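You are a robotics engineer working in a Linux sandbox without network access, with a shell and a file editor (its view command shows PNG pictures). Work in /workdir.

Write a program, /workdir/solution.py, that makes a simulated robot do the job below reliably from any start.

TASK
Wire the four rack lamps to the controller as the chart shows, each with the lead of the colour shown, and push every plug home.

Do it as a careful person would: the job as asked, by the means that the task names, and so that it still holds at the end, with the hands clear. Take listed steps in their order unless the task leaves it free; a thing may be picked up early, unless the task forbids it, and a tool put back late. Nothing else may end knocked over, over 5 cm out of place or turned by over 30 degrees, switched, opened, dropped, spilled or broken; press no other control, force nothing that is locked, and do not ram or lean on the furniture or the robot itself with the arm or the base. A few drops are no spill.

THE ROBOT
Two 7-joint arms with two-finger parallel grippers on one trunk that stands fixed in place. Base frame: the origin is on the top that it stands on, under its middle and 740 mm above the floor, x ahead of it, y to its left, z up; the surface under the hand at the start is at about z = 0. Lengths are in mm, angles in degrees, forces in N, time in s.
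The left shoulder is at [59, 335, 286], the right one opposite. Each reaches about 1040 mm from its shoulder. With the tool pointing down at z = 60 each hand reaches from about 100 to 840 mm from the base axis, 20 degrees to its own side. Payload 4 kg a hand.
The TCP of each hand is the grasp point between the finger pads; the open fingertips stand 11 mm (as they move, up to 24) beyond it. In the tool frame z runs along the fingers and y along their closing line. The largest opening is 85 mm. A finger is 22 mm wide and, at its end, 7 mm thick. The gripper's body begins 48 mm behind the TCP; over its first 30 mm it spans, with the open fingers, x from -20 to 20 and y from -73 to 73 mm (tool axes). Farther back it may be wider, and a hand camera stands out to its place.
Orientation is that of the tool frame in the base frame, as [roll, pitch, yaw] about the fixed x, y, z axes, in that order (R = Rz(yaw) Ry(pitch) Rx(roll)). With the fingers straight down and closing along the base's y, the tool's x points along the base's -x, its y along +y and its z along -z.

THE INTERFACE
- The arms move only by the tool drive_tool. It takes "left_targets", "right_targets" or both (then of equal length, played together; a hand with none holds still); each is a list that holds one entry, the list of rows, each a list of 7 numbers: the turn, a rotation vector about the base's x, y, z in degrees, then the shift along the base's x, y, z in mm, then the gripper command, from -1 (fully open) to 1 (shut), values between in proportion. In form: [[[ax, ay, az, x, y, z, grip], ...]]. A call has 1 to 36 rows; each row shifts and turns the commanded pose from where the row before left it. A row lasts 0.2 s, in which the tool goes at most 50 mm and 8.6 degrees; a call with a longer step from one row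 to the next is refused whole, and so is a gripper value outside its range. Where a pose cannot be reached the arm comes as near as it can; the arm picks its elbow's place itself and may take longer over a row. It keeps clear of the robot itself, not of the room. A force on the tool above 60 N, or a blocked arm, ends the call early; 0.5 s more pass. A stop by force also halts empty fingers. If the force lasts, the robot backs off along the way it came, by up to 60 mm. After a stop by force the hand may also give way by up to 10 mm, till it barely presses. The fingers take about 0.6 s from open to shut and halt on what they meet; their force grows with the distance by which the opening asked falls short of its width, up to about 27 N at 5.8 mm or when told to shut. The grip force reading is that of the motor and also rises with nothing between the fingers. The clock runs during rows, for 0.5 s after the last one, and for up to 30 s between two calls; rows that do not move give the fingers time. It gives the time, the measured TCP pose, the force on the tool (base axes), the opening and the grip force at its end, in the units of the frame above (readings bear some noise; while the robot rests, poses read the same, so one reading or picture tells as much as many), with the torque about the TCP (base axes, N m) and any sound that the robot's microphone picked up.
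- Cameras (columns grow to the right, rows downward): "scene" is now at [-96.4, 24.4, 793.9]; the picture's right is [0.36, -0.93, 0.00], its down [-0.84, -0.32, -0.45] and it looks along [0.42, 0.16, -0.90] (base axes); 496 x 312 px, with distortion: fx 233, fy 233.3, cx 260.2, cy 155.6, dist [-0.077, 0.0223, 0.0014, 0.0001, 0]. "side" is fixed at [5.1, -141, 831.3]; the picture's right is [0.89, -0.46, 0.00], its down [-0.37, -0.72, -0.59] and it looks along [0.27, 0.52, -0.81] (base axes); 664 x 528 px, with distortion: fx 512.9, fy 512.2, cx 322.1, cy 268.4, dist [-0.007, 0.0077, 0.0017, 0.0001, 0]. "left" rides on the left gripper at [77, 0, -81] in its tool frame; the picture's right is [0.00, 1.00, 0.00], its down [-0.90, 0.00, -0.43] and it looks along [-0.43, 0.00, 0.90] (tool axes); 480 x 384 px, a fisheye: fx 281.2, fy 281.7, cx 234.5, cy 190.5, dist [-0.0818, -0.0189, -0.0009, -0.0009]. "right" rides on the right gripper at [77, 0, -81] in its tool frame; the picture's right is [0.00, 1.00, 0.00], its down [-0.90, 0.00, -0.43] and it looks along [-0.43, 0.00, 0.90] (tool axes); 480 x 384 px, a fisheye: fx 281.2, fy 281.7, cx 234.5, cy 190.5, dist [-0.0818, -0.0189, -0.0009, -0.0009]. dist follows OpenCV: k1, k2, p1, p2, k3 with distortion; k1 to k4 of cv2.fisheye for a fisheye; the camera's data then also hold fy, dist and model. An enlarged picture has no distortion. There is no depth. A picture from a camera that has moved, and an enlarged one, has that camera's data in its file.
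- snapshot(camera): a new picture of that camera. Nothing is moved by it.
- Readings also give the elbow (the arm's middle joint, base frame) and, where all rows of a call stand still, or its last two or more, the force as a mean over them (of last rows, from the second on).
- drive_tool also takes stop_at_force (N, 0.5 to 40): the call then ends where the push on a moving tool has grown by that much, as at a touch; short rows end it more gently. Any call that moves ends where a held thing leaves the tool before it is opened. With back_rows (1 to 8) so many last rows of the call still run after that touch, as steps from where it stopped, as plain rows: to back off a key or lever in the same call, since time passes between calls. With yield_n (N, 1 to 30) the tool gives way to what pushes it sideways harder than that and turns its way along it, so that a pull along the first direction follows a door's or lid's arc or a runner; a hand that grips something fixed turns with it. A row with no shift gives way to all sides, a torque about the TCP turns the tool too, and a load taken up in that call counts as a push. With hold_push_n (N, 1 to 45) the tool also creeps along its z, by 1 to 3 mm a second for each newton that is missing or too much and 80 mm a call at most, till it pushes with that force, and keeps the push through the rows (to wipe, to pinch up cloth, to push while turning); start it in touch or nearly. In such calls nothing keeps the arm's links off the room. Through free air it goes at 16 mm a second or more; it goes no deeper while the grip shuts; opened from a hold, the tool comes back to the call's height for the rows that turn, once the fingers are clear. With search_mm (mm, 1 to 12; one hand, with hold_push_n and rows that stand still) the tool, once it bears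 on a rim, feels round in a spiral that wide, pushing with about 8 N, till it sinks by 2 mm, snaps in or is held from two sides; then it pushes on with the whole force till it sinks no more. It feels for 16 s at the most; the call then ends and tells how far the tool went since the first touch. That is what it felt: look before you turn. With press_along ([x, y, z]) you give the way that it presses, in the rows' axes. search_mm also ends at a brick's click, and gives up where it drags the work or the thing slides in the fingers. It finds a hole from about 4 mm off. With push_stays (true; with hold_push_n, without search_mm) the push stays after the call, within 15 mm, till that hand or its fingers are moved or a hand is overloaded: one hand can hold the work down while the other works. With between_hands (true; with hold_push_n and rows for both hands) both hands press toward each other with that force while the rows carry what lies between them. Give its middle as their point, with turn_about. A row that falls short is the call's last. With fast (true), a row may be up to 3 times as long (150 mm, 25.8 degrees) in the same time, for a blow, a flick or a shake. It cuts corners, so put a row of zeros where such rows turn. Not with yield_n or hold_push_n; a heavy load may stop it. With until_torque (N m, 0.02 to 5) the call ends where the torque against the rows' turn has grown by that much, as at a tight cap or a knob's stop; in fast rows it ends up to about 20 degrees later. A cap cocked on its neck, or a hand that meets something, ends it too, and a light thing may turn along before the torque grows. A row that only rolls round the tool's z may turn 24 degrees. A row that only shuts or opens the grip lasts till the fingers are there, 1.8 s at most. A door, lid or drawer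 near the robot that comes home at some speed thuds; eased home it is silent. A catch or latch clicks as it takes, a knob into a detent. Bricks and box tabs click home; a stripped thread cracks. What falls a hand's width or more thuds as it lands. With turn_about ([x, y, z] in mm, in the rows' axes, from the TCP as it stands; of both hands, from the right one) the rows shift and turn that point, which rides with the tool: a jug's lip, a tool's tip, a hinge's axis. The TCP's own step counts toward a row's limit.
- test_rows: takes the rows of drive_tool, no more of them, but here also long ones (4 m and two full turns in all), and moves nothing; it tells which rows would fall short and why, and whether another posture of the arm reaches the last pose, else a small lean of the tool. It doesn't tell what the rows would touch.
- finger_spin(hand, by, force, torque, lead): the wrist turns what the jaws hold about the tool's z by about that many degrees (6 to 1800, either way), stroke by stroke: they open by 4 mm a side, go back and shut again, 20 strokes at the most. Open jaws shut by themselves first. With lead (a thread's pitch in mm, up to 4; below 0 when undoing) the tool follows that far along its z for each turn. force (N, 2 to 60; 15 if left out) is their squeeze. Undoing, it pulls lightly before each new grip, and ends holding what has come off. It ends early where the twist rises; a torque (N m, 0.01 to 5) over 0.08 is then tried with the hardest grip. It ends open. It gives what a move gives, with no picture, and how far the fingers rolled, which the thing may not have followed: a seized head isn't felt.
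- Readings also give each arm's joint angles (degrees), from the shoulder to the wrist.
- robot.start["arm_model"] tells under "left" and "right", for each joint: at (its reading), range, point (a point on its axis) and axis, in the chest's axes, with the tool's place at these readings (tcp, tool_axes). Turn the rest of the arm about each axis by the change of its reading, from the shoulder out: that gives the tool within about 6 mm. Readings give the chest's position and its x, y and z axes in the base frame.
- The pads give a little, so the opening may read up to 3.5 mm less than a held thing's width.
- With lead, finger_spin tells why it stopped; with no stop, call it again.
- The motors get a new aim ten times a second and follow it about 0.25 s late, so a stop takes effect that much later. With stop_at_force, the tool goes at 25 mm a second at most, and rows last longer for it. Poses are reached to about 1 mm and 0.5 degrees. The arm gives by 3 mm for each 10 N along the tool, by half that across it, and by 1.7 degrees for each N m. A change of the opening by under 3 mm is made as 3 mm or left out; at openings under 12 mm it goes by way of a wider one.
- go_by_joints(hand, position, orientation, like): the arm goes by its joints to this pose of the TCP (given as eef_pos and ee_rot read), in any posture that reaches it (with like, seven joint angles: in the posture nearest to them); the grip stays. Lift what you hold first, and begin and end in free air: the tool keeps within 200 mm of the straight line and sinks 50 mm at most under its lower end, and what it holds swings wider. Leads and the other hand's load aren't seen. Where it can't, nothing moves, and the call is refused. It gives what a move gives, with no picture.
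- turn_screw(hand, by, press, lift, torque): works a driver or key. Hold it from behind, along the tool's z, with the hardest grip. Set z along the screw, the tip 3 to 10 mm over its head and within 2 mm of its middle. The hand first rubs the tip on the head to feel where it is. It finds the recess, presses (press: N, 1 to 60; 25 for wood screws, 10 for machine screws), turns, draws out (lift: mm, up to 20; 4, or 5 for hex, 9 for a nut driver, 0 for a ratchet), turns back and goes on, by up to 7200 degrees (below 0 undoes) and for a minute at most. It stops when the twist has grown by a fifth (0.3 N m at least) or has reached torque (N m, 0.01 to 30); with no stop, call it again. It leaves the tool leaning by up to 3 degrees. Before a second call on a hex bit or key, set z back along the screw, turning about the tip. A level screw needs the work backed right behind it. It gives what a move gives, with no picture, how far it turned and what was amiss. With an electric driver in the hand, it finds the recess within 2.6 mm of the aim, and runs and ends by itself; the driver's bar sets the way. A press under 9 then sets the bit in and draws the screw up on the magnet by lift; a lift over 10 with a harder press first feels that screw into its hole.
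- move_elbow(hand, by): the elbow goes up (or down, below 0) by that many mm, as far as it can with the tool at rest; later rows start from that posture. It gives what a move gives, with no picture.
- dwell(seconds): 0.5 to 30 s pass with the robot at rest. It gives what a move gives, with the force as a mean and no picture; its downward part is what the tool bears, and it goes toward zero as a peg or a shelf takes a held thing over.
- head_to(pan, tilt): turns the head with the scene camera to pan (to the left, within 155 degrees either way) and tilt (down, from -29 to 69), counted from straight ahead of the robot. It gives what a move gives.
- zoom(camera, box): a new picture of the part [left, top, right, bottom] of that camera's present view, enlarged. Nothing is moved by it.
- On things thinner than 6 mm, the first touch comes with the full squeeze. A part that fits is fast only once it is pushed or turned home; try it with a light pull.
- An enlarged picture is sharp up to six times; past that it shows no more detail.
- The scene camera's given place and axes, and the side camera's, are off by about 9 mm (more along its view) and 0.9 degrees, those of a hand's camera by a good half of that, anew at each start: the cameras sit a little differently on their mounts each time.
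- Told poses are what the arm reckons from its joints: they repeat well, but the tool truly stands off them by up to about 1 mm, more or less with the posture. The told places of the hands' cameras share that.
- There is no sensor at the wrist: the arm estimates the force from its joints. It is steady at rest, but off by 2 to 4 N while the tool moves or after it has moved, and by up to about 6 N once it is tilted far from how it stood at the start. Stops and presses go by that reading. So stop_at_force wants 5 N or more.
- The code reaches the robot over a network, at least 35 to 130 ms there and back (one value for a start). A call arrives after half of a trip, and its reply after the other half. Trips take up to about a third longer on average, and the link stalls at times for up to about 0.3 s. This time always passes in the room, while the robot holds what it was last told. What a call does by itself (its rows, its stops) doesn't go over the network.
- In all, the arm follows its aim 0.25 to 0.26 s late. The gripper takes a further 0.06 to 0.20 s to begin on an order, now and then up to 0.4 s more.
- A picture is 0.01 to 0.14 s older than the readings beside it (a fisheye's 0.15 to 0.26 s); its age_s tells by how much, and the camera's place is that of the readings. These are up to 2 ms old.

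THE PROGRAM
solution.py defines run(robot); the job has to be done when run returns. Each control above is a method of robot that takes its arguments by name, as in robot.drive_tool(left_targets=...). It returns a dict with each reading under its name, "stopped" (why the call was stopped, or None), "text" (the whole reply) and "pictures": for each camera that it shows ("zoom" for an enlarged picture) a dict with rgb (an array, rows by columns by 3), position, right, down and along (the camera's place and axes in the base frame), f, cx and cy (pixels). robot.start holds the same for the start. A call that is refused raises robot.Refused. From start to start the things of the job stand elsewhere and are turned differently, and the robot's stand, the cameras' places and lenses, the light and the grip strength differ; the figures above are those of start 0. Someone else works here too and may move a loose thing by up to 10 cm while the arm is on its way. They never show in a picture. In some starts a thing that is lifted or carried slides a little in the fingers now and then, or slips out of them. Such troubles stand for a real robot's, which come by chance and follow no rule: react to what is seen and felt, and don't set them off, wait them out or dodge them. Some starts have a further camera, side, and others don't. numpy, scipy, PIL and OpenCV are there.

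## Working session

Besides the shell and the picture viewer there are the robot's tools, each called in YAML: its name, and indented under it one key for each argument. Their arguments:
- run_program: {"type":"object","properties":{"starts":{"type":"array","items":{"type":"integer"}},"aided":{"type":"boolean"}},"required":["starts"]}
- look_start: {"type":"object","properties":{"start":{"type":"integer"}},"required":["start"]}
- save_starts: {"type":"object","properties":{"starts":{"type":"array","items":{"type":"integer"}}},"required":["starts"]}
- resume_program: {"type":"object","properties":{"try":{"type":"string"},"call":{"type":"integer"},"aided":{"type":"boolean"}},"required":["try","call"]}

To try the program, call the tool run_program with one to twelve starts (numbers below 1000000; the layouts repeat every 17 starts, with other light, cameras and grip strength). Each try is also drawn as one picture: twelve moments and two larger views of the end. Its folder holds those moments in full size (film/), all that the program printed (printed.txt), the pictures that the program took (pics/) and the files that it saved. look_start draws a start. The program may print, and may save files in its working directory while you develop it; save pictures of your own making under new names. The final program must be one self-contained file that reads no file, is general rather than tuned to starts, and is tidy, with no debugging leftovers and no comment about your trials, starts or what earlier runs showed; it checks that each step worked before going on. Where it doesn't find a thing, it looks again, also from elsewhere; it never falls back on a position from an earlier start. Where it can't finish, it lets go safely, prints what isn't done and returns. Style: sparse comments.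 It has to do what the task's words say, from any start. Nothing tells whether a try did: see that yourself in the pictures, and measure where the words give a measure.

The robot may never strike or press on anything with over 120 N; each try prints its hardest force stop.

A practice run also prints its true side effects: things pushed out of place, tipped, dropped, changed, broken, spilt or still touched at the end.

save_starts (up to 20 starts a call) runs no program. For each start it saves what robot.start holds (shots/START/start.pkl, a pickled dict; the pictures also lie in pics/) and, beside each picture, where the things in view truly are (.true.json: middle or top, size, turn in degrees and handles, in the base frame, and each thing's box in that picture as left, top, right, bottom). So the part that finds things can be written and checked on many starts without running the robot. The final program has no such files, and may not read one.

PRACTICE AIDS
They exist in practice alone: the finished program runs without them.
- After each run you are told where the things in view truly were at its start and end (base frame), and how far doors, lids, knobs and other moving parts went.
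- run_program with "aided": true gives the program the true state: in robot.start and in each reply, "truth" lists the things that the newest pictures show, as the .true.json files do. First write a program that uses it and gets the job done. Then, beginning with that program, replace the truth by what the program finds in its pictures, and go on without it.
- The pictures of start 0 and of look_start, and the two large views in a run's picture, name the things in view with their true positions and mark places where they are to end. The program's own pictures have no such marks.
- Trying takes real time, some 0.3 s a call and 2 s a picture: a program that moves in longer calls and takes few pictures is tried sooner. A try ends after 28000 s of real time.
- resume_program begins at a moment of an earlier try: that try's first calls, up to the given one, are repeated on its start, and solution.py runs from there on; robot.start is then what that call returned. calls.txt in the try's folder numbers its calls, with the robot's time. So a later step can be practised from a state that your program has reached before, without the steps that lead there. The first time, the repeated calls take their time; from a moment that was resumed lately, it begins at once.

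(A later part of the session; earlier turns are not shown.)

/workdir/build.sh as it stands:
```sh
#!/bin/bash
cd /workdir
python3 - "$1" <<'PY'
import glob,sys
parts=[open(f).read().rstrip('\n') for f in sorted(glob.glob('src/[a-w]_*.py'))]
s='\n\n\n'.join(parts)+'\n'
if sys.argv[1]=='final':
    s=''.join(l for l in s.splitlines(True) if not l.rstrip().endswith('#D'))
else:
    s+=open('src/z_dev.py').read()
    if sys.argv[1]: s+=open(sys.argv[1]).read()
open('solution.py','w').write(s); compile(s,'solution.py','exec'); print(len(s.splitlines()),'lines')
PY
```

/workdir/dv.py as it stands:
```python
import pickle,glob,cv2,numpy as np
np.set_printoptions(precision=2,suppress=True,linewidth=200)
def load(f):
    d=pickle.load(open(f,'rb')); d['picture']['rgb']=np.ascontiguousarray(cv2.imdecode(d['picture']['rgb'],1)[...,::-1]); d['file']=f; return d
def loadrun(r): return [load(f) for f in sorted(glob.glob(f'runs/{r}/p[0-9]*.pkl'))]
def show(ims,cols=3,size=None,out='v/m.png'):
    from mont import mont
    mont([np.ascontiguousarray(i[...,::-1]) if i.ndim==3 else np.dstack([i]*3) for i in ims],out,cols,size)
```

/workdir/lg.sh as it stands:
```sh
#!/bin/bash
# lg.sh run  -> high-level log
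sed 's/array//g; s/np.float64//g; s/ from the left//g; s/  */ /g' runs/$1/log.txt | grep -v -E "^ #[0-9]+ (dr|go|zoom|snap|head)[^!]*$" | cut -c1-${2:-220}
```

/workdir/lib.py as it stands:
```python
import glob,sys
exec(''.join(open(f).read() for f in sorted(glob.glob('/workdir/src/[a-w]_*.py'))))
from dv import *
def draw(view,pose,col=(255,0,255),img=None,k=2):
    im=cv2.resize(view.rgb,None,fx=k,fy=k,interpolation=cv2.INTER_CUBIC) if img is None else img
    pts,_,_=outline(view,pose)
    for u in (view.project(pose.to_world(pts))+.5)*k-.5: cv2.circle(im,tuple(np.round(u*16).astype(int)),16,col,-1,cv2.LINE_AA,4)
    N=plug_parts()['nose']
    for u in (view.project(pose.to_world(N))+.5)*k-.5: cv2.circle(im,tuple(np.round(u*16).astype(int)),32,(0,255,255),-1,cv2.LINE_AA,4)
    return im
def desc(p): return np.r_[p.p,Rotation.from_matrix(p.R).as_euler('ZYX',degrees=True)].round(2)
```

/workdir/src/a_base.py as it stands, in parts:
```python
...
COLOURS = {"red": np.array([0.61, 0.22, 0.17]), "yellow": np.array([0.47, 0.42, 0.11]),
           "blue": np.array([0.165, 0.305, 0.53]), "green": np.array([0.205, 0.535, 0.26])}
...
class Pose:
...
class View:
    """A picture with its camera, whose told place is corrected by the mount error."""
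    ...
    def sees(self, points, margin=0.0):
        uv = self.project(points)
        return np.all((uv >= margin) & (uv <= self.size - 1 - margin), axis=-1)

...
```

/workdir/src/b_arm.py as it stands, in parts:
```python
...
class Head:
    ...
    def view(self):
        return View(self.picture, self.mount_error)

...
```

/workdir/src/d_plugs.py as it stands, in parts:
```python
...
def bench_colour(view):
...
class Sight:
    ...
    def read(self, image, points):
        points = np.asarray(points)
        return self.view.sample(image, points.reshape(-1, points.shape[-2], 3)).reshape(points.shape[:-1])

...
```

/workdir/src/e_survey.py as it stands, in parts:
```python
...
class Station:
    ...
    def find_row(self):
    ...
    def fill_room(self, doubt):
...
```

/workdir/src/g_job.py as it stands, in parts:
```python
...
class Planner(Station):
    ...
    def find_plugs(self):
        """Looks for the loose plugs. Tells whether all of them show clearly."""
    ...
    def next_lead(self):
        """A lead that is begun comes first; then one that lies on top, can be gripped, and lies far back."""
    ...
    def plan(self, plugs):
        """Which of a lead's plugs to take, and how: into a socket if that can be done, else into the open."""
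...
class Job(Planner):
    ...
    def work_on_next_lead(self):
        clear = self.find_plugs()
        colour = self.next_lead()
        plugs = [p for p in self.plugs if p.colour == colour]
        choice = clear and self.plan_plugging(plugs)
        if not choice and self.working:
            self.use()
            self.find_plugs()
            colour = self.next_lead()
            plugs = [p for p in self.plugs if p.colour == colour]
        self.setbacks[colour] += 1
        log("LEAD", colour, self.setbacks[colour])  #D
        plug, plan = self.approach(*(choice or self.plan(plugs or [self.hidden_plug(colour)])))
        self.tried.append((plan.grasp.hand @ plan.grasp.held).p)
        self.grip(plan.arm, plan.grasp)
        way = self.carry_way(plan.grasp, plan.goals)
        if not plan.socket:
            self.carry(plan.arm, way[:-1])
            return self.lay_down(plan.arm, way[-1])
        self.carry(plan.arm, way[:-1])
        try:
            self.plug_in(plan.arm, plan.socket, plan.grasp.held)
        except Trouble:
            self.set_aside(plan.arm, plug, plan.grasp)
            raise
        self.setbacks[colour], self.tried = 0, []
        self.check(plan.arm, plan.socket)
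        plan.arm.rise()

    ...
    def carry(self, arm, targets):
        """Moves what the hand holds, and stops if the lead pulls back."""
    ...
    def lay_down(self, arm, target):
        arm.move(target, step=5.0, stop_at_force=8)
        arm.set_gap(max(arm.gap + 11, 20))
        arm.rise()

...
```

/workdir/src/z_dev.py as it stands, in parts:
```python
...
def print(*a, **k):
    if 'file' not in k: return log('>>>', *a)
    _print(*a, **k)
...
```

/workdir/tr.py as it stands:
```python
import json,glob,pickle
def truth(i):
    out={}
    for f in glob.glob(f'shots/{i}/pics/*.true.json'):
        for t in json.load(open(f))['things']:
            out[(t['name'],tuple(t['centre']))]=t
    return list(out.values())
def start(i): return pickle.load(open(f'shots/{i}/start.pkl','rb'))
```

```bash
cd /workdir && sed -i 's/        self.carry(plan.arm, way\[:-1\])\n        try/XX/' src/g_job.py && python3 - <<'E'
import re
s=open('src/g_job.py').read()
s=s.replace('''        if not plan.socket:
            self.carry(plan.arm, way[:-1])
            return self.lay_down(plan.arm, way[-1])
        self.carry(plan.arm, way[:-1])
''','''        self.carry(plan.arm, way[:-1])
        if not plan.socket:
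            return self.lay_down(plan.arm, way[-1])
''')
open('src/g_job.py','w').write(s)
E
cat > t8.py <<'E'
import lib
from lib import *
import time
lib.log=print; lib.desc=desc
from tr import start
YC={0:305,3:55,4:105,8:5,12:5,13:5}
ERR={0:[ 4.13,1,-3.14,-0.36,0.63,-0.8],3:[1.86,0.04,5.01,0,.12,-.05],4:[2.47,-3.35,4.93,.98,.05,.24],8:[1.28,-5.12,-6.66,1.32,-.38,.75],12:[2.22,-1.36,3.67,.32,.56,.23],13:[3.08,-2.34,-18.17,.64,.38,-1.52]}
class Stop(Exception): pass
ims=[]
for s in YC:
    D=loadrun(f'007_start{s}'); yc=YC[s]
    class R: Refused=Exception
    R.start=start(s); J=Job(R); J.find_row()
    for b,y in zip(J.boxes,(325,200,0,-205,-330)): b.pose=Pose(np.array([420.5,yc+y,45]),np.eye(3))
    J.fill_room(0.); J.bench['head']=bench_colour(View(D[2]['picture']))
    for k,c in zip(J.sockets,'blue red red yellow blue green yellow green'.split()): k.colour=c
    V=[View(D[k]['picture'],np.array(ERR[s])) for k in (2,3,4)]
    J.head.look=lambda pts,m=0: max(V,key=lambda v:v.sees(pts).mean())
    J.head.picture=D[2]['picture']; J.head.mount_error=np.array(ERR[s]); J.working=[]
    print('=====',s); t=time.time(); J.find_plugs(); print(time.time()-t, J.next_lead())
    ims.append(J.sights[0].view.rgb)
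    for c in COLOURS:
        t=time.time(); plugs=[p for p in J.plugs if p.colour==c]
        try: J.plan(plugs)
        except Trouble as e: print('TROUBLE',e)
        print('   time',round(time.time()-t,1))
show(ims,2)
E
time python3 t8.py
```

```text
===== 0
PLUGS [('r', 273, 133, 56, 0.74), ('r', 238, 156, 56, 0.73), ('y', 267, 306, -96, 0.72), ('y', 227, 314, -96, 0.7), ('b', 330, 272, 96, 0.76), ('b', 370, 279, 104, 0.76), ('g', 347, 421, -96, 0.7), ('g', 311, 425, -96, 0.61)]
1.1860618591308594 blue
PLAN red port 1 from the left left cost 10.1 0.8 behind 0.0 held [-5.  0. 20.] open 31 [ 269.  127.   27. -124.    6.  180.] 
   time 0.7
PLAN yellow port 2 from the left left cost 24.3 10.1 behind 0.0 held [-5.  0. 27.] open 20 [ 275.  313.   33.   85.    6. -166.] 
   time 0.1
PLAN blue port 3 from the left left cost 9.4 1.9 behind 0.0 held [-5.  0. 24.] open 31 [331. 264.  30. -84.   6. 180.] 
   time 1.2
PLAN green port 4 from the left left cost 8.6 0.8 behind 0.0 held [-5.  0. 20.] open 31 [347. 428.  27.  84.   6. 180.] 
   time 0.6
===== 3
PLUGS [('r', 214, -93, 120, 0.8), ('r', 251, -72, 120, 0.79), ('y', 224, 85, -96, 0.8), ('y', 183, 97, -96, 0.8), ('b', 291, 44, 56, 0.82), ('b', 328, 23, 56, 0.81), ('g', 376, 143, -72, 0.82), ('g', 337, 128, -80, 0.82)]
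1.333299160003662 green
PLAN red port 1 from the left left cost 9.9 0.0 behind 0.0 held [-5.  0. 22.] open 31 [255. -80.  27. -60.  12. 180.] 
   time 1.6
PLAN yellow port 2 from the left right cost 12.6 2.2 behind 0.0 held [-5.  0. 24.] open 31 [225.  93.  30.  84.   6. 180.] 
   time 0.5
PLAN blue port 3 from the left left cost 7.4 0.0 behind 0.0 held [-5.  0. 22.] open 31 [ 323.   15.   27. -124.   12. -180.] 
   time 0.9
PLAN green port 4 from the left right cost 7.3 0.0 behind 0.0 held [-5.  0. 22.] open 31 [335. 137.  27. 100.  12. 180.] 
   time 1.5
===== 4
PLUGS [('r', 181, 65, 72, 0.74), ('r', 221, 49, 64, 0.73), ('y', 281, 189, -88, 0.74), ('y', 240, 191, -88, 0.73), ('b', 414, -55, 88, 0.76), ('b', 372, -50, 80, 0.76), ('g', 333, 179, -88, 0.76), ('g', 374, 183, -80, 0.74)]
1.3531272411346436 blue
PLAN red port 1 from the left right cost 10.9 0.8 behind 0.0 held [-5.  0. 20.] open 31 [ 218.   42.   27. -116.    6. -180.] 
   time 1.7
PLAN yellow port 2 from the left right cost 13.9 3.6 behind 0.0 held [-5.  0. 24.] open 31 [281. 197.  30.  92.   6. 180.] 
   time 0.5
PLAN blue port 3 from the left left cost 13.5 7.1 behind 0.0 held [-5.  0. 27.] open 20 [ 368.  -60.   32.  -99.   12. -173.] 
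   time 0.8
PLAN green port 4 from the left right cost 9.8 2.5 behind 0.0 held [-5.  0. 24.] open 31 [333. 186.  30.  92.   6. 180.] 
   time 0.8
===== 8
PLUGS [('r', 270, -93, 96, 0.74), ('r', 234, -111, 80, 0.74), ('y', 184, 23, -112, 0.76), ('y', 229, 16, -120, 0.75), ('b', 334, -137, 64, 0.78), ('b', 372, -153, 72, 0.78), ('g', 282, 38, -80, 0.8), ('g', 321, 57, -88, 0.78)]
1.3573942184448242 blue
PLAN red port 1 from the left left cost 10.0 0.7 behind 0.0 held [-5.  0. 22.] open 31 [ 271. -102.   27.  -84.   12.  180.] 
   time 1.5
PLAN yellow port 2 from the left right cost 12.5 2.3 behind 0.0 held [-5.  0. 24.] open 31 [233.  22.  30.  60.   6. 180.] 
   time 0.7
PLAN blue port 3 from the left left cost 7.3 0.0 behind 0.0 held [-5.  0. 22.] open 31 [ 330. -145.   27. -116.   12. -180.] 
   time 1.3
PLAN green port 4 from the left right cost 9.2 0.5 behind 0.0 held [-0.  0. 21.] open 31 [282.  42.  27. 100.  12. 180.] 
   time 0.9
===== 12
PLUGS [('r', 202, -69, 72, 0.77), ('r', 242, -82, 72, 0.76), ('y', 242, 106, -64, 0.76), ('y', 208, 93, -88, 0.75), ('b', 370, -68, 64, 0.77), ('b', 407, -86, 64, 0.72), ('g', 363, 105, -64, 0.8), ('g', 328, 88, -72, 0.78)]
1.338566780090332 blue
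PLAN red port 1 from the left left cost 10.2 0.0 behind 0.0 held [-5.  0. 22.] open 31 [ 239.  -91.   27. -108.   12. -180.] 
   time 1.0
PLAN yellow port 2 from the left right cost 13.3 3.6 behind 0.0 held [-5.  0. 24.] open 31 [238. 113.  30. 116.   6. 180.] 
   time 0.2
PLAN blue port 3 from the left left cost 9.3 2.8 behind 0.0 held [-9.  0. 25.] open 31 [ 361.  -80.   29. -115.   12. -173.] 
   time 1.0
PLAN green port 4 from the left right cost 7.7 1.1 behind 0.0 held [-0.  0. 21.] open 24 [361. 109.  27. 116.  12. 180.] 
   time 0.5
===== 13
PLUGS [('r', 223, -21, 112, 0.77), ('r', 184, -36, 112, 0.77), ('y', 212, 49, -80, 0.78), ('y', 254, 51, -80, 0.77), ('b', 349, -110, 64, 0.78), ('b', 385, -123, 72, 0.78), ('g', 345, 27, -112, 0.78), ('g', 383, 8, -112, 0.75)]
1.3909978866577148 blue
PLAN red port 1 from the left left cost 10.5 0.0 behind 0.0 held [-5.  0. 22.] open 31 [226. -29.  27. -68.  12. 180.] 
   time 1.7
PLAN yellow port 2 from the left right cost 12.9 3.5 behind 0.0 held [ 0.  0. 24.] open 31 [254.  53.  30. 100.   6. 180.] 
   time 0.6
PLAN blue port 3 from the left left cost 6.9 0.0 behind 0.0 held [-5.  0. 22.] open 31 [ 345. -118.   27. -116.   12. -180.] 
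   time 1.1
PLAN green port 4 from the left right cost 8.3 1.1 behind 0.0 held [-5.  0. 24.] open 31 [346.  37.  29.  67.  12. 173.] 
   time 1.3
real	0m32.308s
user	0m32.268s
sys	0m0.132s
```

```bash
cd /workdir && ./build.sh
```

```text
1771 lines
```

run_program:
  starts: [0,4,8,12]
  aided: true

```text
start 0: the program ran to its end; ended at 3216 s after 1694 calls; force stops 0; side effects: none; picture: runs/012_start0/film.png
truly, at the start (base frame, mm): red lead middle [162.0, 11.0, 3.0]; red plug middle [236.0, 157.0, 7.0], turned -35.0 degrees; red plug middle [271.0, 133.0, 7.0], turned -35.0 degrees; yellow lead middle [285.0, 470.0, 3.0]; yellow plug middle [226.0, 316.0, 7.0], turned 168.0 degrees; yellow plug middle [267.0, 308.0, 7.0], turned 167.0 degrees; blue lead middle [379.0, 116.0, 3.0]; blue plug middle [328.0, 272.0, 7.0], turned 11.0 degrees; blue plug middle [369.0, 280.0, 7.0], turned 11.0 degrees; green lead middle [352.0, 582.0, 4.0]; green plug middle [305.0, 423.0, 7.0], turned 174.0 degrees; green plug middle [345.0, 420.0, 7.0], turned 176.0 degrees; thumb nut middle [453.0, -124.0, 8.0], turned 0.0 degrees; steel roller middle [311.0, -165.0, 26.0], turned -90.0 degrees; wiring chart middle [619.0, 375.0, 133.0], turned -88.0 degrees; thumb nut middle [443.0, -181.0, 8.0], turned 0.0 degrees
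truly, at the end (base frame, mm): red lead middle [250.0, 443.0, 17.0]; red plug middle [407.0, 510.0, 45.0], turned -90.0 degrees; red plug middle [407.0, 377.0, 45.0], turned -90.0 degrees; yellow lead middle [258.0, 209.0, 17.0]; yellow plug middle [407.0, 100.0, 45.0], turned -91.0 degrees; yellow plug middle [407.0, 329.0, 45.0], turned -89.0 degrees; blue lead middle [328.0, 416.0, 30.0]; blue plug middle [407.0, 281.0, 45.0], turned -91.0 degrees; blue plug middle [407.0, 634.0, 45.0], turned -87.0 degrees; green lead middle [278.0, 139.0, 15.0]; green plug middle [320.0, -117.0, 9.0], turned -125.0 degrees; green plug middle [406.0, 234.0, 44.0], turned -92.0 degrees; leaflet middle [643.0, -535.0, 133.0], turned -90.0 degrees; thumb nut middle [443.0, -295.0, 8.0], turned 0.0 degrees; steel roller middle [311.0, -285.0, 26.0], turned -90.0 degrees; thumb nut middle [453.0, -238.0, 8.0], turned 0.0 degrees

start 4: the program ran to its end; ended at 844 s after 637 calls; force stops 0; side effects: none; picture: runs/012_start4/film.png
truly, at the start (base frame, mm): red lead middle [140.0, -95.0, 3.0]; red plug middle [179.0, 65.0, 7.0], turned -21.0 degrees; red plug middle [219.0, 50.0, 7.0], turned -21.0 degrees; yellow lead middle [261.0, 356.0, 3.0]; yellow plug middle [238.0, 194.0, 7.0], turned 179.0 degrees; yellow plug middle [280.0, 194.0, 7.0], turned 179.0 degrees; blue lead middle [348.0, -208.0, 3.0]; blue plug middle [370.0, -49.0, 7.0], turned -7.0 degrees; blue plug middle [411.0, -54.0, 7.0], turned -7.0 degrees; green lead middle [337.0, 344.0, 3.0]; green plug middle [330.0, 180.0, 7.0], turned -175.0 degrees; green plug middle [372.0, 184.0, 7.0], turned -175.0 degrees; wiring chart middle [603.0, 95.0, 133.0], turned -90.0 degrees
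truly, at the end (base frame, mm): red lead middle [249.0, 240.0, 19.0]; red plug middle [407.0, 310.0, 45.0], turned -90.0 degrees; red plug middle [407.0, 177.0, 45.0], turned -90.0 degrees; yellow lead middle [273.0, 15.0, 18.0]; yellow plug middle [406.0, 129.0, 45.0], turned -90.0 degrees; yellow plug middle [407.0, -100.0, 46.0], turned -90.0 degrees; blue lead middle [318.0, 247.0, 28.0]; blue plug middle [407.0, 81.0, 45.0], turned -89.0 degrees; blue plug middle [406.0, 435.0, 45.0], turned -90.0 degrees; green lead middle [279.0, -103.0, 18.0]; green plug middle [407.0, 33.0, 45.0], turned -89.0 degrees; green plug middle [407.0, -225.0, 45.0], turned -91.0 degrees; thumb nut middle [453.0, -438.0, 8.0], turned 0.0 degrees; thumb nut middle [443.0, -381.0, 8.0], turned 0.0 degrees; thumb nut middle [443.0, -495.0, 8.0], turned 0.0 degrees; red roller middle [311.0, -425.0, 26.0], turned -90.0 degrees

start 8: the program ran to its end; ended at 2053 s after 1236 calls; force stops 0; side effects: none; picture: runs/012_start8/film.png
truly, at the start (base frame, mm): red lead middle [258.0, -263.0, 4.0]; red plug middle [231.0, -110.0, 7.0], turned -5.0 degrees; red plug middle [269.0, -92.0, 7.0], turned 5.0 degrees; yellow lead middle [273.0, 172.0, 4.0]; yellow plug middle [184.0, 27.0, 7.0], turned 155.0 degrees; yellow plug middle [229.0, 21.0, 7.0], turned 151.0 degrees; blue lead middle [295.0, -295.0, 5.0]; blue plug middle [331.0, -134.0, 7.0], turned -22.0 degrees; blue plug middle [370.0, -150.0, 7.0], turned -15.0 degrees; green lead middle [271.0, 209.0, 5.0]; green plug middle [280.0, 39.0, 7.0], turned -175.0 degrees; green plug middle [320.0, 59.0, 7.0], turned -176.0 degrees; wiring chart middle [640.0, -23.0, 133.0], turned -88.0 degrees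; thumb nut middle [453.0, -424.0, 8.0], turned 0.0 degrees
truly, at the end (base frame, mm): red lead middle [267.0, 73.0, 14.0]; red plug middle [407.0, 77.0, 45.0], turned -89.0 degrees; red plug middle [355.0, 177.0, 8.0], turned -80.0 degrees; yellow lead middle [231.0, -27.0, 15.0]; yellow plug middle [226.0, -39.0, 14.0], turned -176.0 degrees; yellow plug middle [407.0, 28.0, 45.0], turned 92.0 degrees; blue lead middle [315.0, 123.0, 20.0]; blue plug middle [407.0, -19.0, 45.0], turned -91.0 degrees; blue plug middle [406.0, 334.0, 45.0], turned -87.0 degrees; green lead middle [278.0, -234.0, 19.0]; green plug middle [407.0, -325.0, 45.0], turned -89.0 degrees; green plug middle [404.0, -69.0, 45.0], turned -83.0 degrees; thumb nut middle [453.0, -424.0, 8.0], turned 0.0 degrees; thumb nut middle [443.0, -481.0, 8.0], turned 0.0 degrees; steel roller middle [311.0, -465.0, 26.0], turned -90.0 degrees; thumb nut middle [453.0, -538.0, 8.0], turned 0.0 degrees

start 12: the program ran to its end; ended at 962 s after 549 calls; force stops 2, the hardest at 60 N; side effects: none; picture: runs/012_start12/film.png
truly, at the start (base frame, mm): red lead middle [171.0, -229.0, 3.0]; red plug middle [200.0, -68.0, 7.0], turned -18.0 degrees; red plug middle [240.0, -80.0, 7.0], turned -18.0 degrees; yellow lead middle [198.0, 260.0, 4.0]; yellow plug middle [207.0, 96.0, 8.0], turned -2.0 degrees; yellow plug middle [241.0, 109.0, 7.0], turned 23.0 degrees; blue lead middle [307.0, -220.0, 3.0]; blue plug middle [367.0, -67.0, 7.0], turned -29.0 degrees; blue plug middle [404.0, -88.0, 7.0], turned -28.0 degrees; green lead middle [288.0, 250.0, 3.0]; green plug middle [326.0, 89.0, 7.0], turned -167.0 degrees; green plug middle [361.0, 106.0, 7.0], turned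 -157.0 degrees; wiring chart middle [611.0, 6.0, 133.0], turned -88.0 degrees; thumb nut middle [453.0, -424.0, 8.0], turned 0.0 degrees; steel roller middle [311.0, -465.0, 26.0], turned -90.0 degrees; thumb nut middle [443.0, -481.0, 8.0], turned 0.0 degrees
truly, at the end (base frame, mm): red lead middle [258.0, 145.0, 18.0]; red plug middle [407.0, 77.0, 45.0], turned -90.0 degrees; red plug middle [407.0, 209.0, 45.0], turned -88.0 degrees; yellow lead middle [273.0, -69.0, 21.0]; yellow plug middle [407.0, -200.0, 45.0], turned 90.0 degrees; yellow plug middle [406.0, 28.0, 45.0], turned 93.0 degrees; blue lead middle [291.0, 138.0, 31.0]; blue plug middle [405.0, -21.0, 45.0], turned -86.0 degrees; blue plug middle [408.0, 335.0, 45.0], turned 90.0 degrees; green lead middle [268.0, -198.0, 13.0]; green plug middle [407.0, -325.0, 45.0], turned -90.0 degrees; green plug middle [407.0, -67.0, 45.0], turned -90.0 degrees; thumb nut middle [453.0, -424.0, 8.0], turned 0.0 degrees; thumb nut middle [443.0, -481.0, 8.0], turned 0.0 degrees; steel roller middle [311.0, -465.0, 26.0], turned -90.0 degrees; thumb nut middle [453.0, -538.0, 8.0], turned 0.0 degrees
```

```bash
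cd /workdir && ./lg.sh 012_start4 200 | grep -v "push\|locate" | head -120
```

```text
SURVEY [('b', 422.5, 436.4, 45.1), ('r', 422.4, 310.7, 45.1), ('r', 420.6, 177.4, 45.1), ('y', 420.4, 129.4, 45.1), ('b', 420.3, 81.4, 45.1), ('g', 420.2, 33.4, 45.1), ('y', 420.7, -99.2, 45.1), ('g',
PLUGS [('r', 222, 50, 72, 0.89), ('r', 184, 66, 64, 0.89), ('y', 285, 195, -88, 0.94), ('y', 242, 195, -88, 0.93), ('b', 374, -50, 80, 0.94), ('b', 417, -55, 80, 0.93), ('g', 335, 180, -88, 0.95), ('g
LEAD blue 1
PLAN blue port 3 left cost 2.0 1.1 behind 0.0 held [-5. 0. 24.] open 31 [ 365. -58. 29. -95. 12. -173.] 
 grip gap 15.6 42.9 [-0.2 0.2 -0.1]
 held [-0.9 0.7 -0.6 0.2 -1. -0. ] 0.94 gap 15.6
 mouth True [-0.05 -0.03 -0.09]
 #74 dr l t=136 [399.0, 81.3, 69.0] [180, 10, 179] F [-8.2, 0.1, -2.3] g 14.8 q [27, 33, -20, 118, 40, 29, 103] !! ['heard: snap']
 check port 3 [ 1. 0.6 0.1 -0.2 0.3 0.4] 0.88
PLUGS [('r', 184, 66, 64, 0.89), ('r', 224, 52, 64, 0.77), ('y', 285, 195, -88, 0.94), ('y', 242, 195, -88, 0.92), ('b', 429, -49, 24, 0.94), ('g', 377, 184, -88, 0.94), ('g', 335, 181, -88, 0.94)]
PLUGS [('r', 184, 66, 64, 0.89), ('r', 223, 51, 64, 0.77), ('y', 285, 195, -88, 0.95), ('y', 242, 195, -88, 0.93), ('b', 429, -49, 24, 0.94), ('g', 335, 181, -88, 0.95), ('g', 377, 184, -88, 0.94)]
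LEAD blue 1
PLAN blue move left cost 10.3 4.1 behind 62.0 held [ 0. 0. 21.] open 20 [ 371. -71. 24. -172. 0. 180.] [326. -33. 8.]
PLAN blue move left cost 7.0 4.5 behind 74.0 held [ 0. 0. 22.] open 20 [ 359. -70. 24. -172. 0. 180.] [326. -33. -9.]
 grip gap 3.6 42.7 [-0. 0.5 -0.7]
PLUGS [('r', 223, 50, 64, 0.89), ('r', 182, 74, 72, 0.89), ('y', 285, 195, -88, 0.94), ('y', 242, 195, -88, 0.93), ('g', 335, 181, -88, 0.94), ('g', 377, 184, -88, 0.94)]
PLUGS [('r', 223, 50, 64, 0.89), ('r', 182, 74, 72, 0.89), ('y', 285, 195, -88, 0.94), ('y', 242, 195, -88, 0.93), ('b', 326, -28, 0, 0.93), ('g', 335, 181, -88, 0.94), ('g', 377, 184, -88, 0.94)]
LEAD blue 2
PLAN blue lamp 1 left cost 6.0 0.0 behind 0.0 held [-5. 0. 22.] open 31 [316. -28. 28. 180. 12. 180.] 
PLAN blue lamp 1 left cost 2.6 0.0 behind 0.0 held [-5. 0. 22.] open 31 [ 312. -28. 28. -178. 12. -180.] 
 grip gap 14.8 43.1 [-0. 0.1 -0.4]
 held [ 0.1 1. -0.3 0.2 0.1 -0. ] 0.94 gap 14.8
 mouth True [-0.28 -0.29 -0.48]
 #124 dr l t=232 [396.6, 435.3, 65.6] [-180, 11, 180] F [-6.2, 0.6, 3.4] g 14.8 q [-50, 32, -38, 132, 59, 18, 142] !! ['heard: snap']
 check lamp 1 [-2.2 -0.9 -0. 1.5 -0.5 -0. ] 1.0
 grip gap 15.2 42.8 [ 0.6 0.8 -0.9]
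 #133 dr l t=244 [377.3, 436.4, 63.8] [180, 8, 180] F [-0.7, -0.6, 1.3] g 15.2 q [-52, 33, -42, 132, 56, 24, 145] !! ['heard: pop']
 held [-0.5 0.7 -0.2 0.1 -0.1 -0. ] 0.94 gap 15.2
 mouth True [-0.27 -0.62 -0.41]
 #140 dr l t=253 [398.7, 435.5, 64.6] [180, 7, 180] F [-7.5, -1.4, 1.0] g 15.2 q [-51, 36, -44, 128, 54, 28, 146] !! ['heard: snap']
 check lamp 1 [-1.1 -0.3 -0. 0.4 -0.3 0. ] 1.0
PLUGS [('r', 223, 50, 64, 0.89), ('r', 182, 74, 72, 0.89), ('y', 285, 195, -88, 0.94), ('y', 244, 196, -88, 0.92), ('g', 335, 181, -88, 0.94), ('g', 377, 184, -88, 0.94)]
LEAD green 1
PLAN green port 4 right cost 1.4 0.0 behind 0.0 held [-5. 0. 22.] open 31 [330. 190. 28. 95. 12. 180.] 
 grip gap 15.2 43.5 [-0. -0.9 0.6]
 held [-0.1 0.6 -0.3 -0.1 -0.2 0. ] 1.0 gap 15.2
 mouth True [0.34 0.08 0.56]
 #166 dr r t=301 [398.1, 33.2, 66.6] [-180, 11, -179] F [-10.6, -0.2, -0.7] g 15.2 q [27, 46, -40, 102, 55, 47, 83] !! ['heard: snap']
 check port 4 [ 1.1 0.7 0.1 0.1 -0.6 -0.2] 0.95
PLUGS [('r', 224, 51, 64, 0.89), ('r', 182, 74, 72, 0.89), ('y', 288, 195, -88, 0.85), ('y', 268, 210, -80, 0.8), ('g', 413, 120, -72, 0.93)]
PLUGS [('r', 223, 50, 64, 0.89), ('r', 182, 74, 72, 0.89), ('y', 288, 195, -88, 0.85), ('y', 268, 210, -80, 0.8), ('g', 413, 120, -72, 0.94)]
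LEAD green 1
PLAN green move right cost 14.9 6.1 behind 122.0 held [ 0. 0. 22.] open 20 [348. 219. 24. -20. 0. 180.] [278. 31. 33.]
PLAN green move right cost 10.6 5.7 behind 110.0 held [ 0. 0. 22.] open 20 [356. 210. 24. -32. 0. 180.] [278. 31. 33.]
 grip gap 3.6 42.4 [0.4 0.3 0.2]
 #189 dr r t=348 [186.1, -30.5, 28.4] [-180, 0, 33] F [-0.7, 2.1, 2.0] g 3.2 q [50, 36, -23, 129, 38, 22, -72] !! ["stopped in row 5 (right hand): the force on the tool changed by as much as was asked
PLUGS [('r', 218, 2, 64, 0.72), ('r', 163, 6, 56, 0.7), ('y', 288, 195, -88, 0.85), ('y', 268, 210, -80, 0.82), ('g', 273, 53, 104, 0.74)]
PLUGS [('r', 218, 2, 64, 0.72), ('r', 163, 6, 56, 0.7), ('y', 288, 195, -88, 0.85), ('y', 268, 210, -80, 0.82), ('g', 273, 52, 104, 0.94)]
LEAD green 2
PLAN green lamp 4 left cost 5.2 0.0 behind 0.0 held [-5. 0. 22.] open 31 [276. 43. 28. -76. 12. 180.] 
PLAN green lamp 4 left cost 3.4 0.0 behind 0.0 held [-5. 0. 20.] open 31 [268. 49. 29. -86. -5. 180.] 
PLAN green lamp 4 left cost 1.8 0.0 behind 0.0 held [-5. 0. 20.] open 31 [268. 48. 29. -86. -4. 180.] 
 grip gap 14.8 43.0 [ 0.3 -0.3 -0.5]
 held [-0.7 0.8 0. 0.2 -1. -0. ] 0.94 gap 15.2
 mouth True [-0.19 0.35 -0.33]
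 #220 dr l t=406 [402.1, -224.3, 61.4] [180, 10, 179] F [-11.5, -0.1, 1.0] g 14.8 q [42, 67, -54, 62, 62, 73, 88] !! ['heard: snap']
 check lamp 4 [-0. 0.5 -0.1 -0.3 0.2 -0. ] 1.0
PLUGS [('r', 217, 2, 64, 0.92), ('r', 166, 10, 56, 0.91), ('y', 288, 195, -88, 0.85), ('y', 268, 210, -80, 0.82)]
LEAD red 1
PLAN red port 1 left cost 2.8 0.0 behind 0.0 held [-5. 0. 22.] open 31 [ 209. -7. 28. -116. 12. -180.] 
 grip gap 15.2 42.8 [0.4 0.1 0.3]
 held [-0.8 0.7 -0.2 0.2 -2. -0. ] 0.86 gap 15.2
 mouth True [ 0.18 -0.17 0.31]
 #245 dr l t=450 [400.4, 176.5, 67.0] [179, 9, 179] F [-10.3, 0.7, 1.1] g 14.8 q [-12, 44, -60, 125, 70, 46, 85] !! ['heard: snap']
 check port 1 [ 0.7 -0.2 0.1 0.2 -0.1 0.3] 0.91
PLUGS [('r', 132, 194, 96, 0.9), ('y', 288, 195, -88, 0.85), ('y', 268, 210, -80, 0.81)]
PLUGS [('r', 132, 194, 96, 0.9), ('y', 288, 195, -88, 0.85), ('y', 268, 210, -80, 0.81)]
LEAD red 1
PLAN red move right cost 12.2 3.7 behind 50.0 held [ 0. 0. 20.] open 20 [139. 144. 24. 100. 0. 180.] [198. 127. 100.]
PLAN red move right cost 6.9 4.1 behind 62.0 held [ 0. 0. 21.] open 20 [138. 132. 24. 100. 0. 180.] [198. 127. 100.]
 grip gap 3.2 43.1 [0.1 0.2 0.4]
PLUGS [('r', 176, 149, 112, 0.92), ('y', 288, 195, -88, 0.85), ('y', 268, 210, -80, 0.81)]
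LEAD red 2
PLAN red lamp 2 left cost 6.5 0.0 behind 0.0 held [-5. 0. 22.] open 31 [176. 140. 28. -67. 12. 180.] 
 grip gap 14.8 43.0 [ 0.8 -0.2 -0.6]
 held [-0.8 0.8 -0.5 0.2 -0.7 -0. ] 0.95 gap 15.2
 mouth True [ 0.03 -0.23 0.05]
 #290 dr l t=535 [400.6, 310.1, 66.0] [-180, 10, 180] F [-5.4, -0.5, 1.0] g 15.2 q [-40, 44, -64, 134, 79, 42, 98] !! ['heard: snap']
 check lamp 2 [-1. -0.3 -0. 0. 0.2 0.1] 1.0
PLUGS [('y', 268, 210, -80, 0.81), ('y', 288, 195, -88, 0.76)]
PLUGS [('y', 268, 210, -80, 0.82), ('y', 288, 195, -88, 0.76)]
LEAD yellow 1
PLAN yellow move right cost 13.5 6.6 behind 0.0 held [27. 0. 21.] open 31 [289. 170. 30. 92. 6. 180.] [294. 63. -88.]
PLAN yellow move right cost 16.1 7.6 behind 62.0 held [ 0. 0. 19.] open 20 [ 286. 258. 24. 92. 0. -180.] [278. 79. -88.]
PLAN yellow move right cost 9.7 4.1 behind 62.0 held [ 0. 0. 19.] open 20 [282. 258. 24. 88. 0. 180.] [278. 79. -92.]
 grip gap 3.2 43.1 [-0.4 0.5 -0. ]
 #315 dr r t=575 [280.3, 142.8, 38.2] [180, 0, 88] F [-0.4, 1.9, 0.4] g 3.2 q [50, 50, -25, 89, 26, 47, 2] !! ["stopped in row 11 (right hand): the force on the tool changed by as much as was asked; t
PLUGS [('y', 289, 141, -72, 0.9), ('y', 316, 120, -88, 0.72)]
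LEAD yellow 2
PLAN yellow port 2 right cost 14.6 10.8 behind 0.0 held [-0. 0. 26.] open 31 [276. 142. 34. 104. 1. 159.] 
PLAN yellow port 2 right cost 8.6 5.1 behind 0.0 held [-13. 0. 25.] open 31 [281. 156. 30. 106. 6. 180.] 
PLAN yellow port 2 right cost 3.4 1.7 behind 0.0 held [-9. 0. 22.] open 24 [ 282. 155. 31. 106. 8. -180.] 
 grip gap 14.8 42.3 [0.3 0.6 0.5]
 held [-0.5 0.3 -1. -0. -0.9 0. ] 0.72 gap 15.2
 mouth True [ 0.05 -0.13 0.09]
 #340 dr r t=613 [391.8, 129.0, 68.4] [180, 10, -180] F [-8.3, 1.5, 1.0] g 14.8 q [36, 53, -42, 85, 52, 57, 85] !! ['heard: snap']
 check port 2 [-1.2 0.5 0.1 0.1 0.5 -0.1] 0.9
PLUGS [('y', 338, 77, -88, 0.93)]
LEAD yellow 1
PLAN yellow move right cost 7.6 5.0 behind 0.0 held [-5. 0. 24.] open 20 [325. 85. 33. 96. 8. 166.] [278. 63. -78.]
 grip gap 15.2 42.5 [0.3 0.6 0. ]
PLUGS [('y', 288, 58, -96, 0.93)]
LEAD yellow 2
PLAN yellow lamp 3 right cost 1.9 0.0 behind 0.0 held [-5. 0. 20.] open 31 [282. 63. 27. 89. 2. 180.] 
 grip gap 14.8 42.4 [ 0.3 0.2 -0.6]
 held [-0.6 0.4 -0.3 0. 1.5 -0. ] 0.86 gap 15.2
 mouth True [-0.13 -0.39 -0.21]
 #381 dr r t=679 [401.6, -99.6, 61.2] [-180, 13, 180] F [-13.5, 0.8, 0.8] g 14.8 q [11, 39, -41, 122, 67, 37, 78] !! ['heard: snap']
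 check lamp 3 [ 0.5 -0.1 -0. -0.1 0.1 -0.2] 1.0
 check lamp 4 [ 0.1 0.6 -0.1 -0.6 -0.2 -0.1] 1.0
 check lamp 3 [ 0.7 -0.1 0. -0.1 -0.5 -0. ] 1.0
 check port 4 [ 1.5 0.3 0.1 0.6 -0.6 -0.3] 0.96
 check port 3 [-0.3 -0.1 0. 1.3 1. -0.2] 0.97
 check port 2 [-0.8 0.3 0.1 0.3 0.6 -0. ] 0.84
 check port 1 [ 0.9 -0.1 0.1 -0. -0.2 0.1] 0.97
 check lamp 2 [-1.2 -0.2 -0. 0.5 -0.3 0.1] 1.0
 check lamp 1 [-2. -0.4 -0. 1.1 -0.4 -0.1] 1.0
 grip gap 15.2 43.1 [-0.2 0.7 0.1]
 #416 dr l t=752 [374.4, 436.6, 65.4] [-180, 8, 180] F [2.0, -0.5, 0.7] g 15.2 q [-17, 25, 7, 134, -26, 15, -132] !! ['heard: pop']
 held [-0. 0.7 -0.3 -0.1 -0.4 -0. ] 0.84 gap 15.2
```

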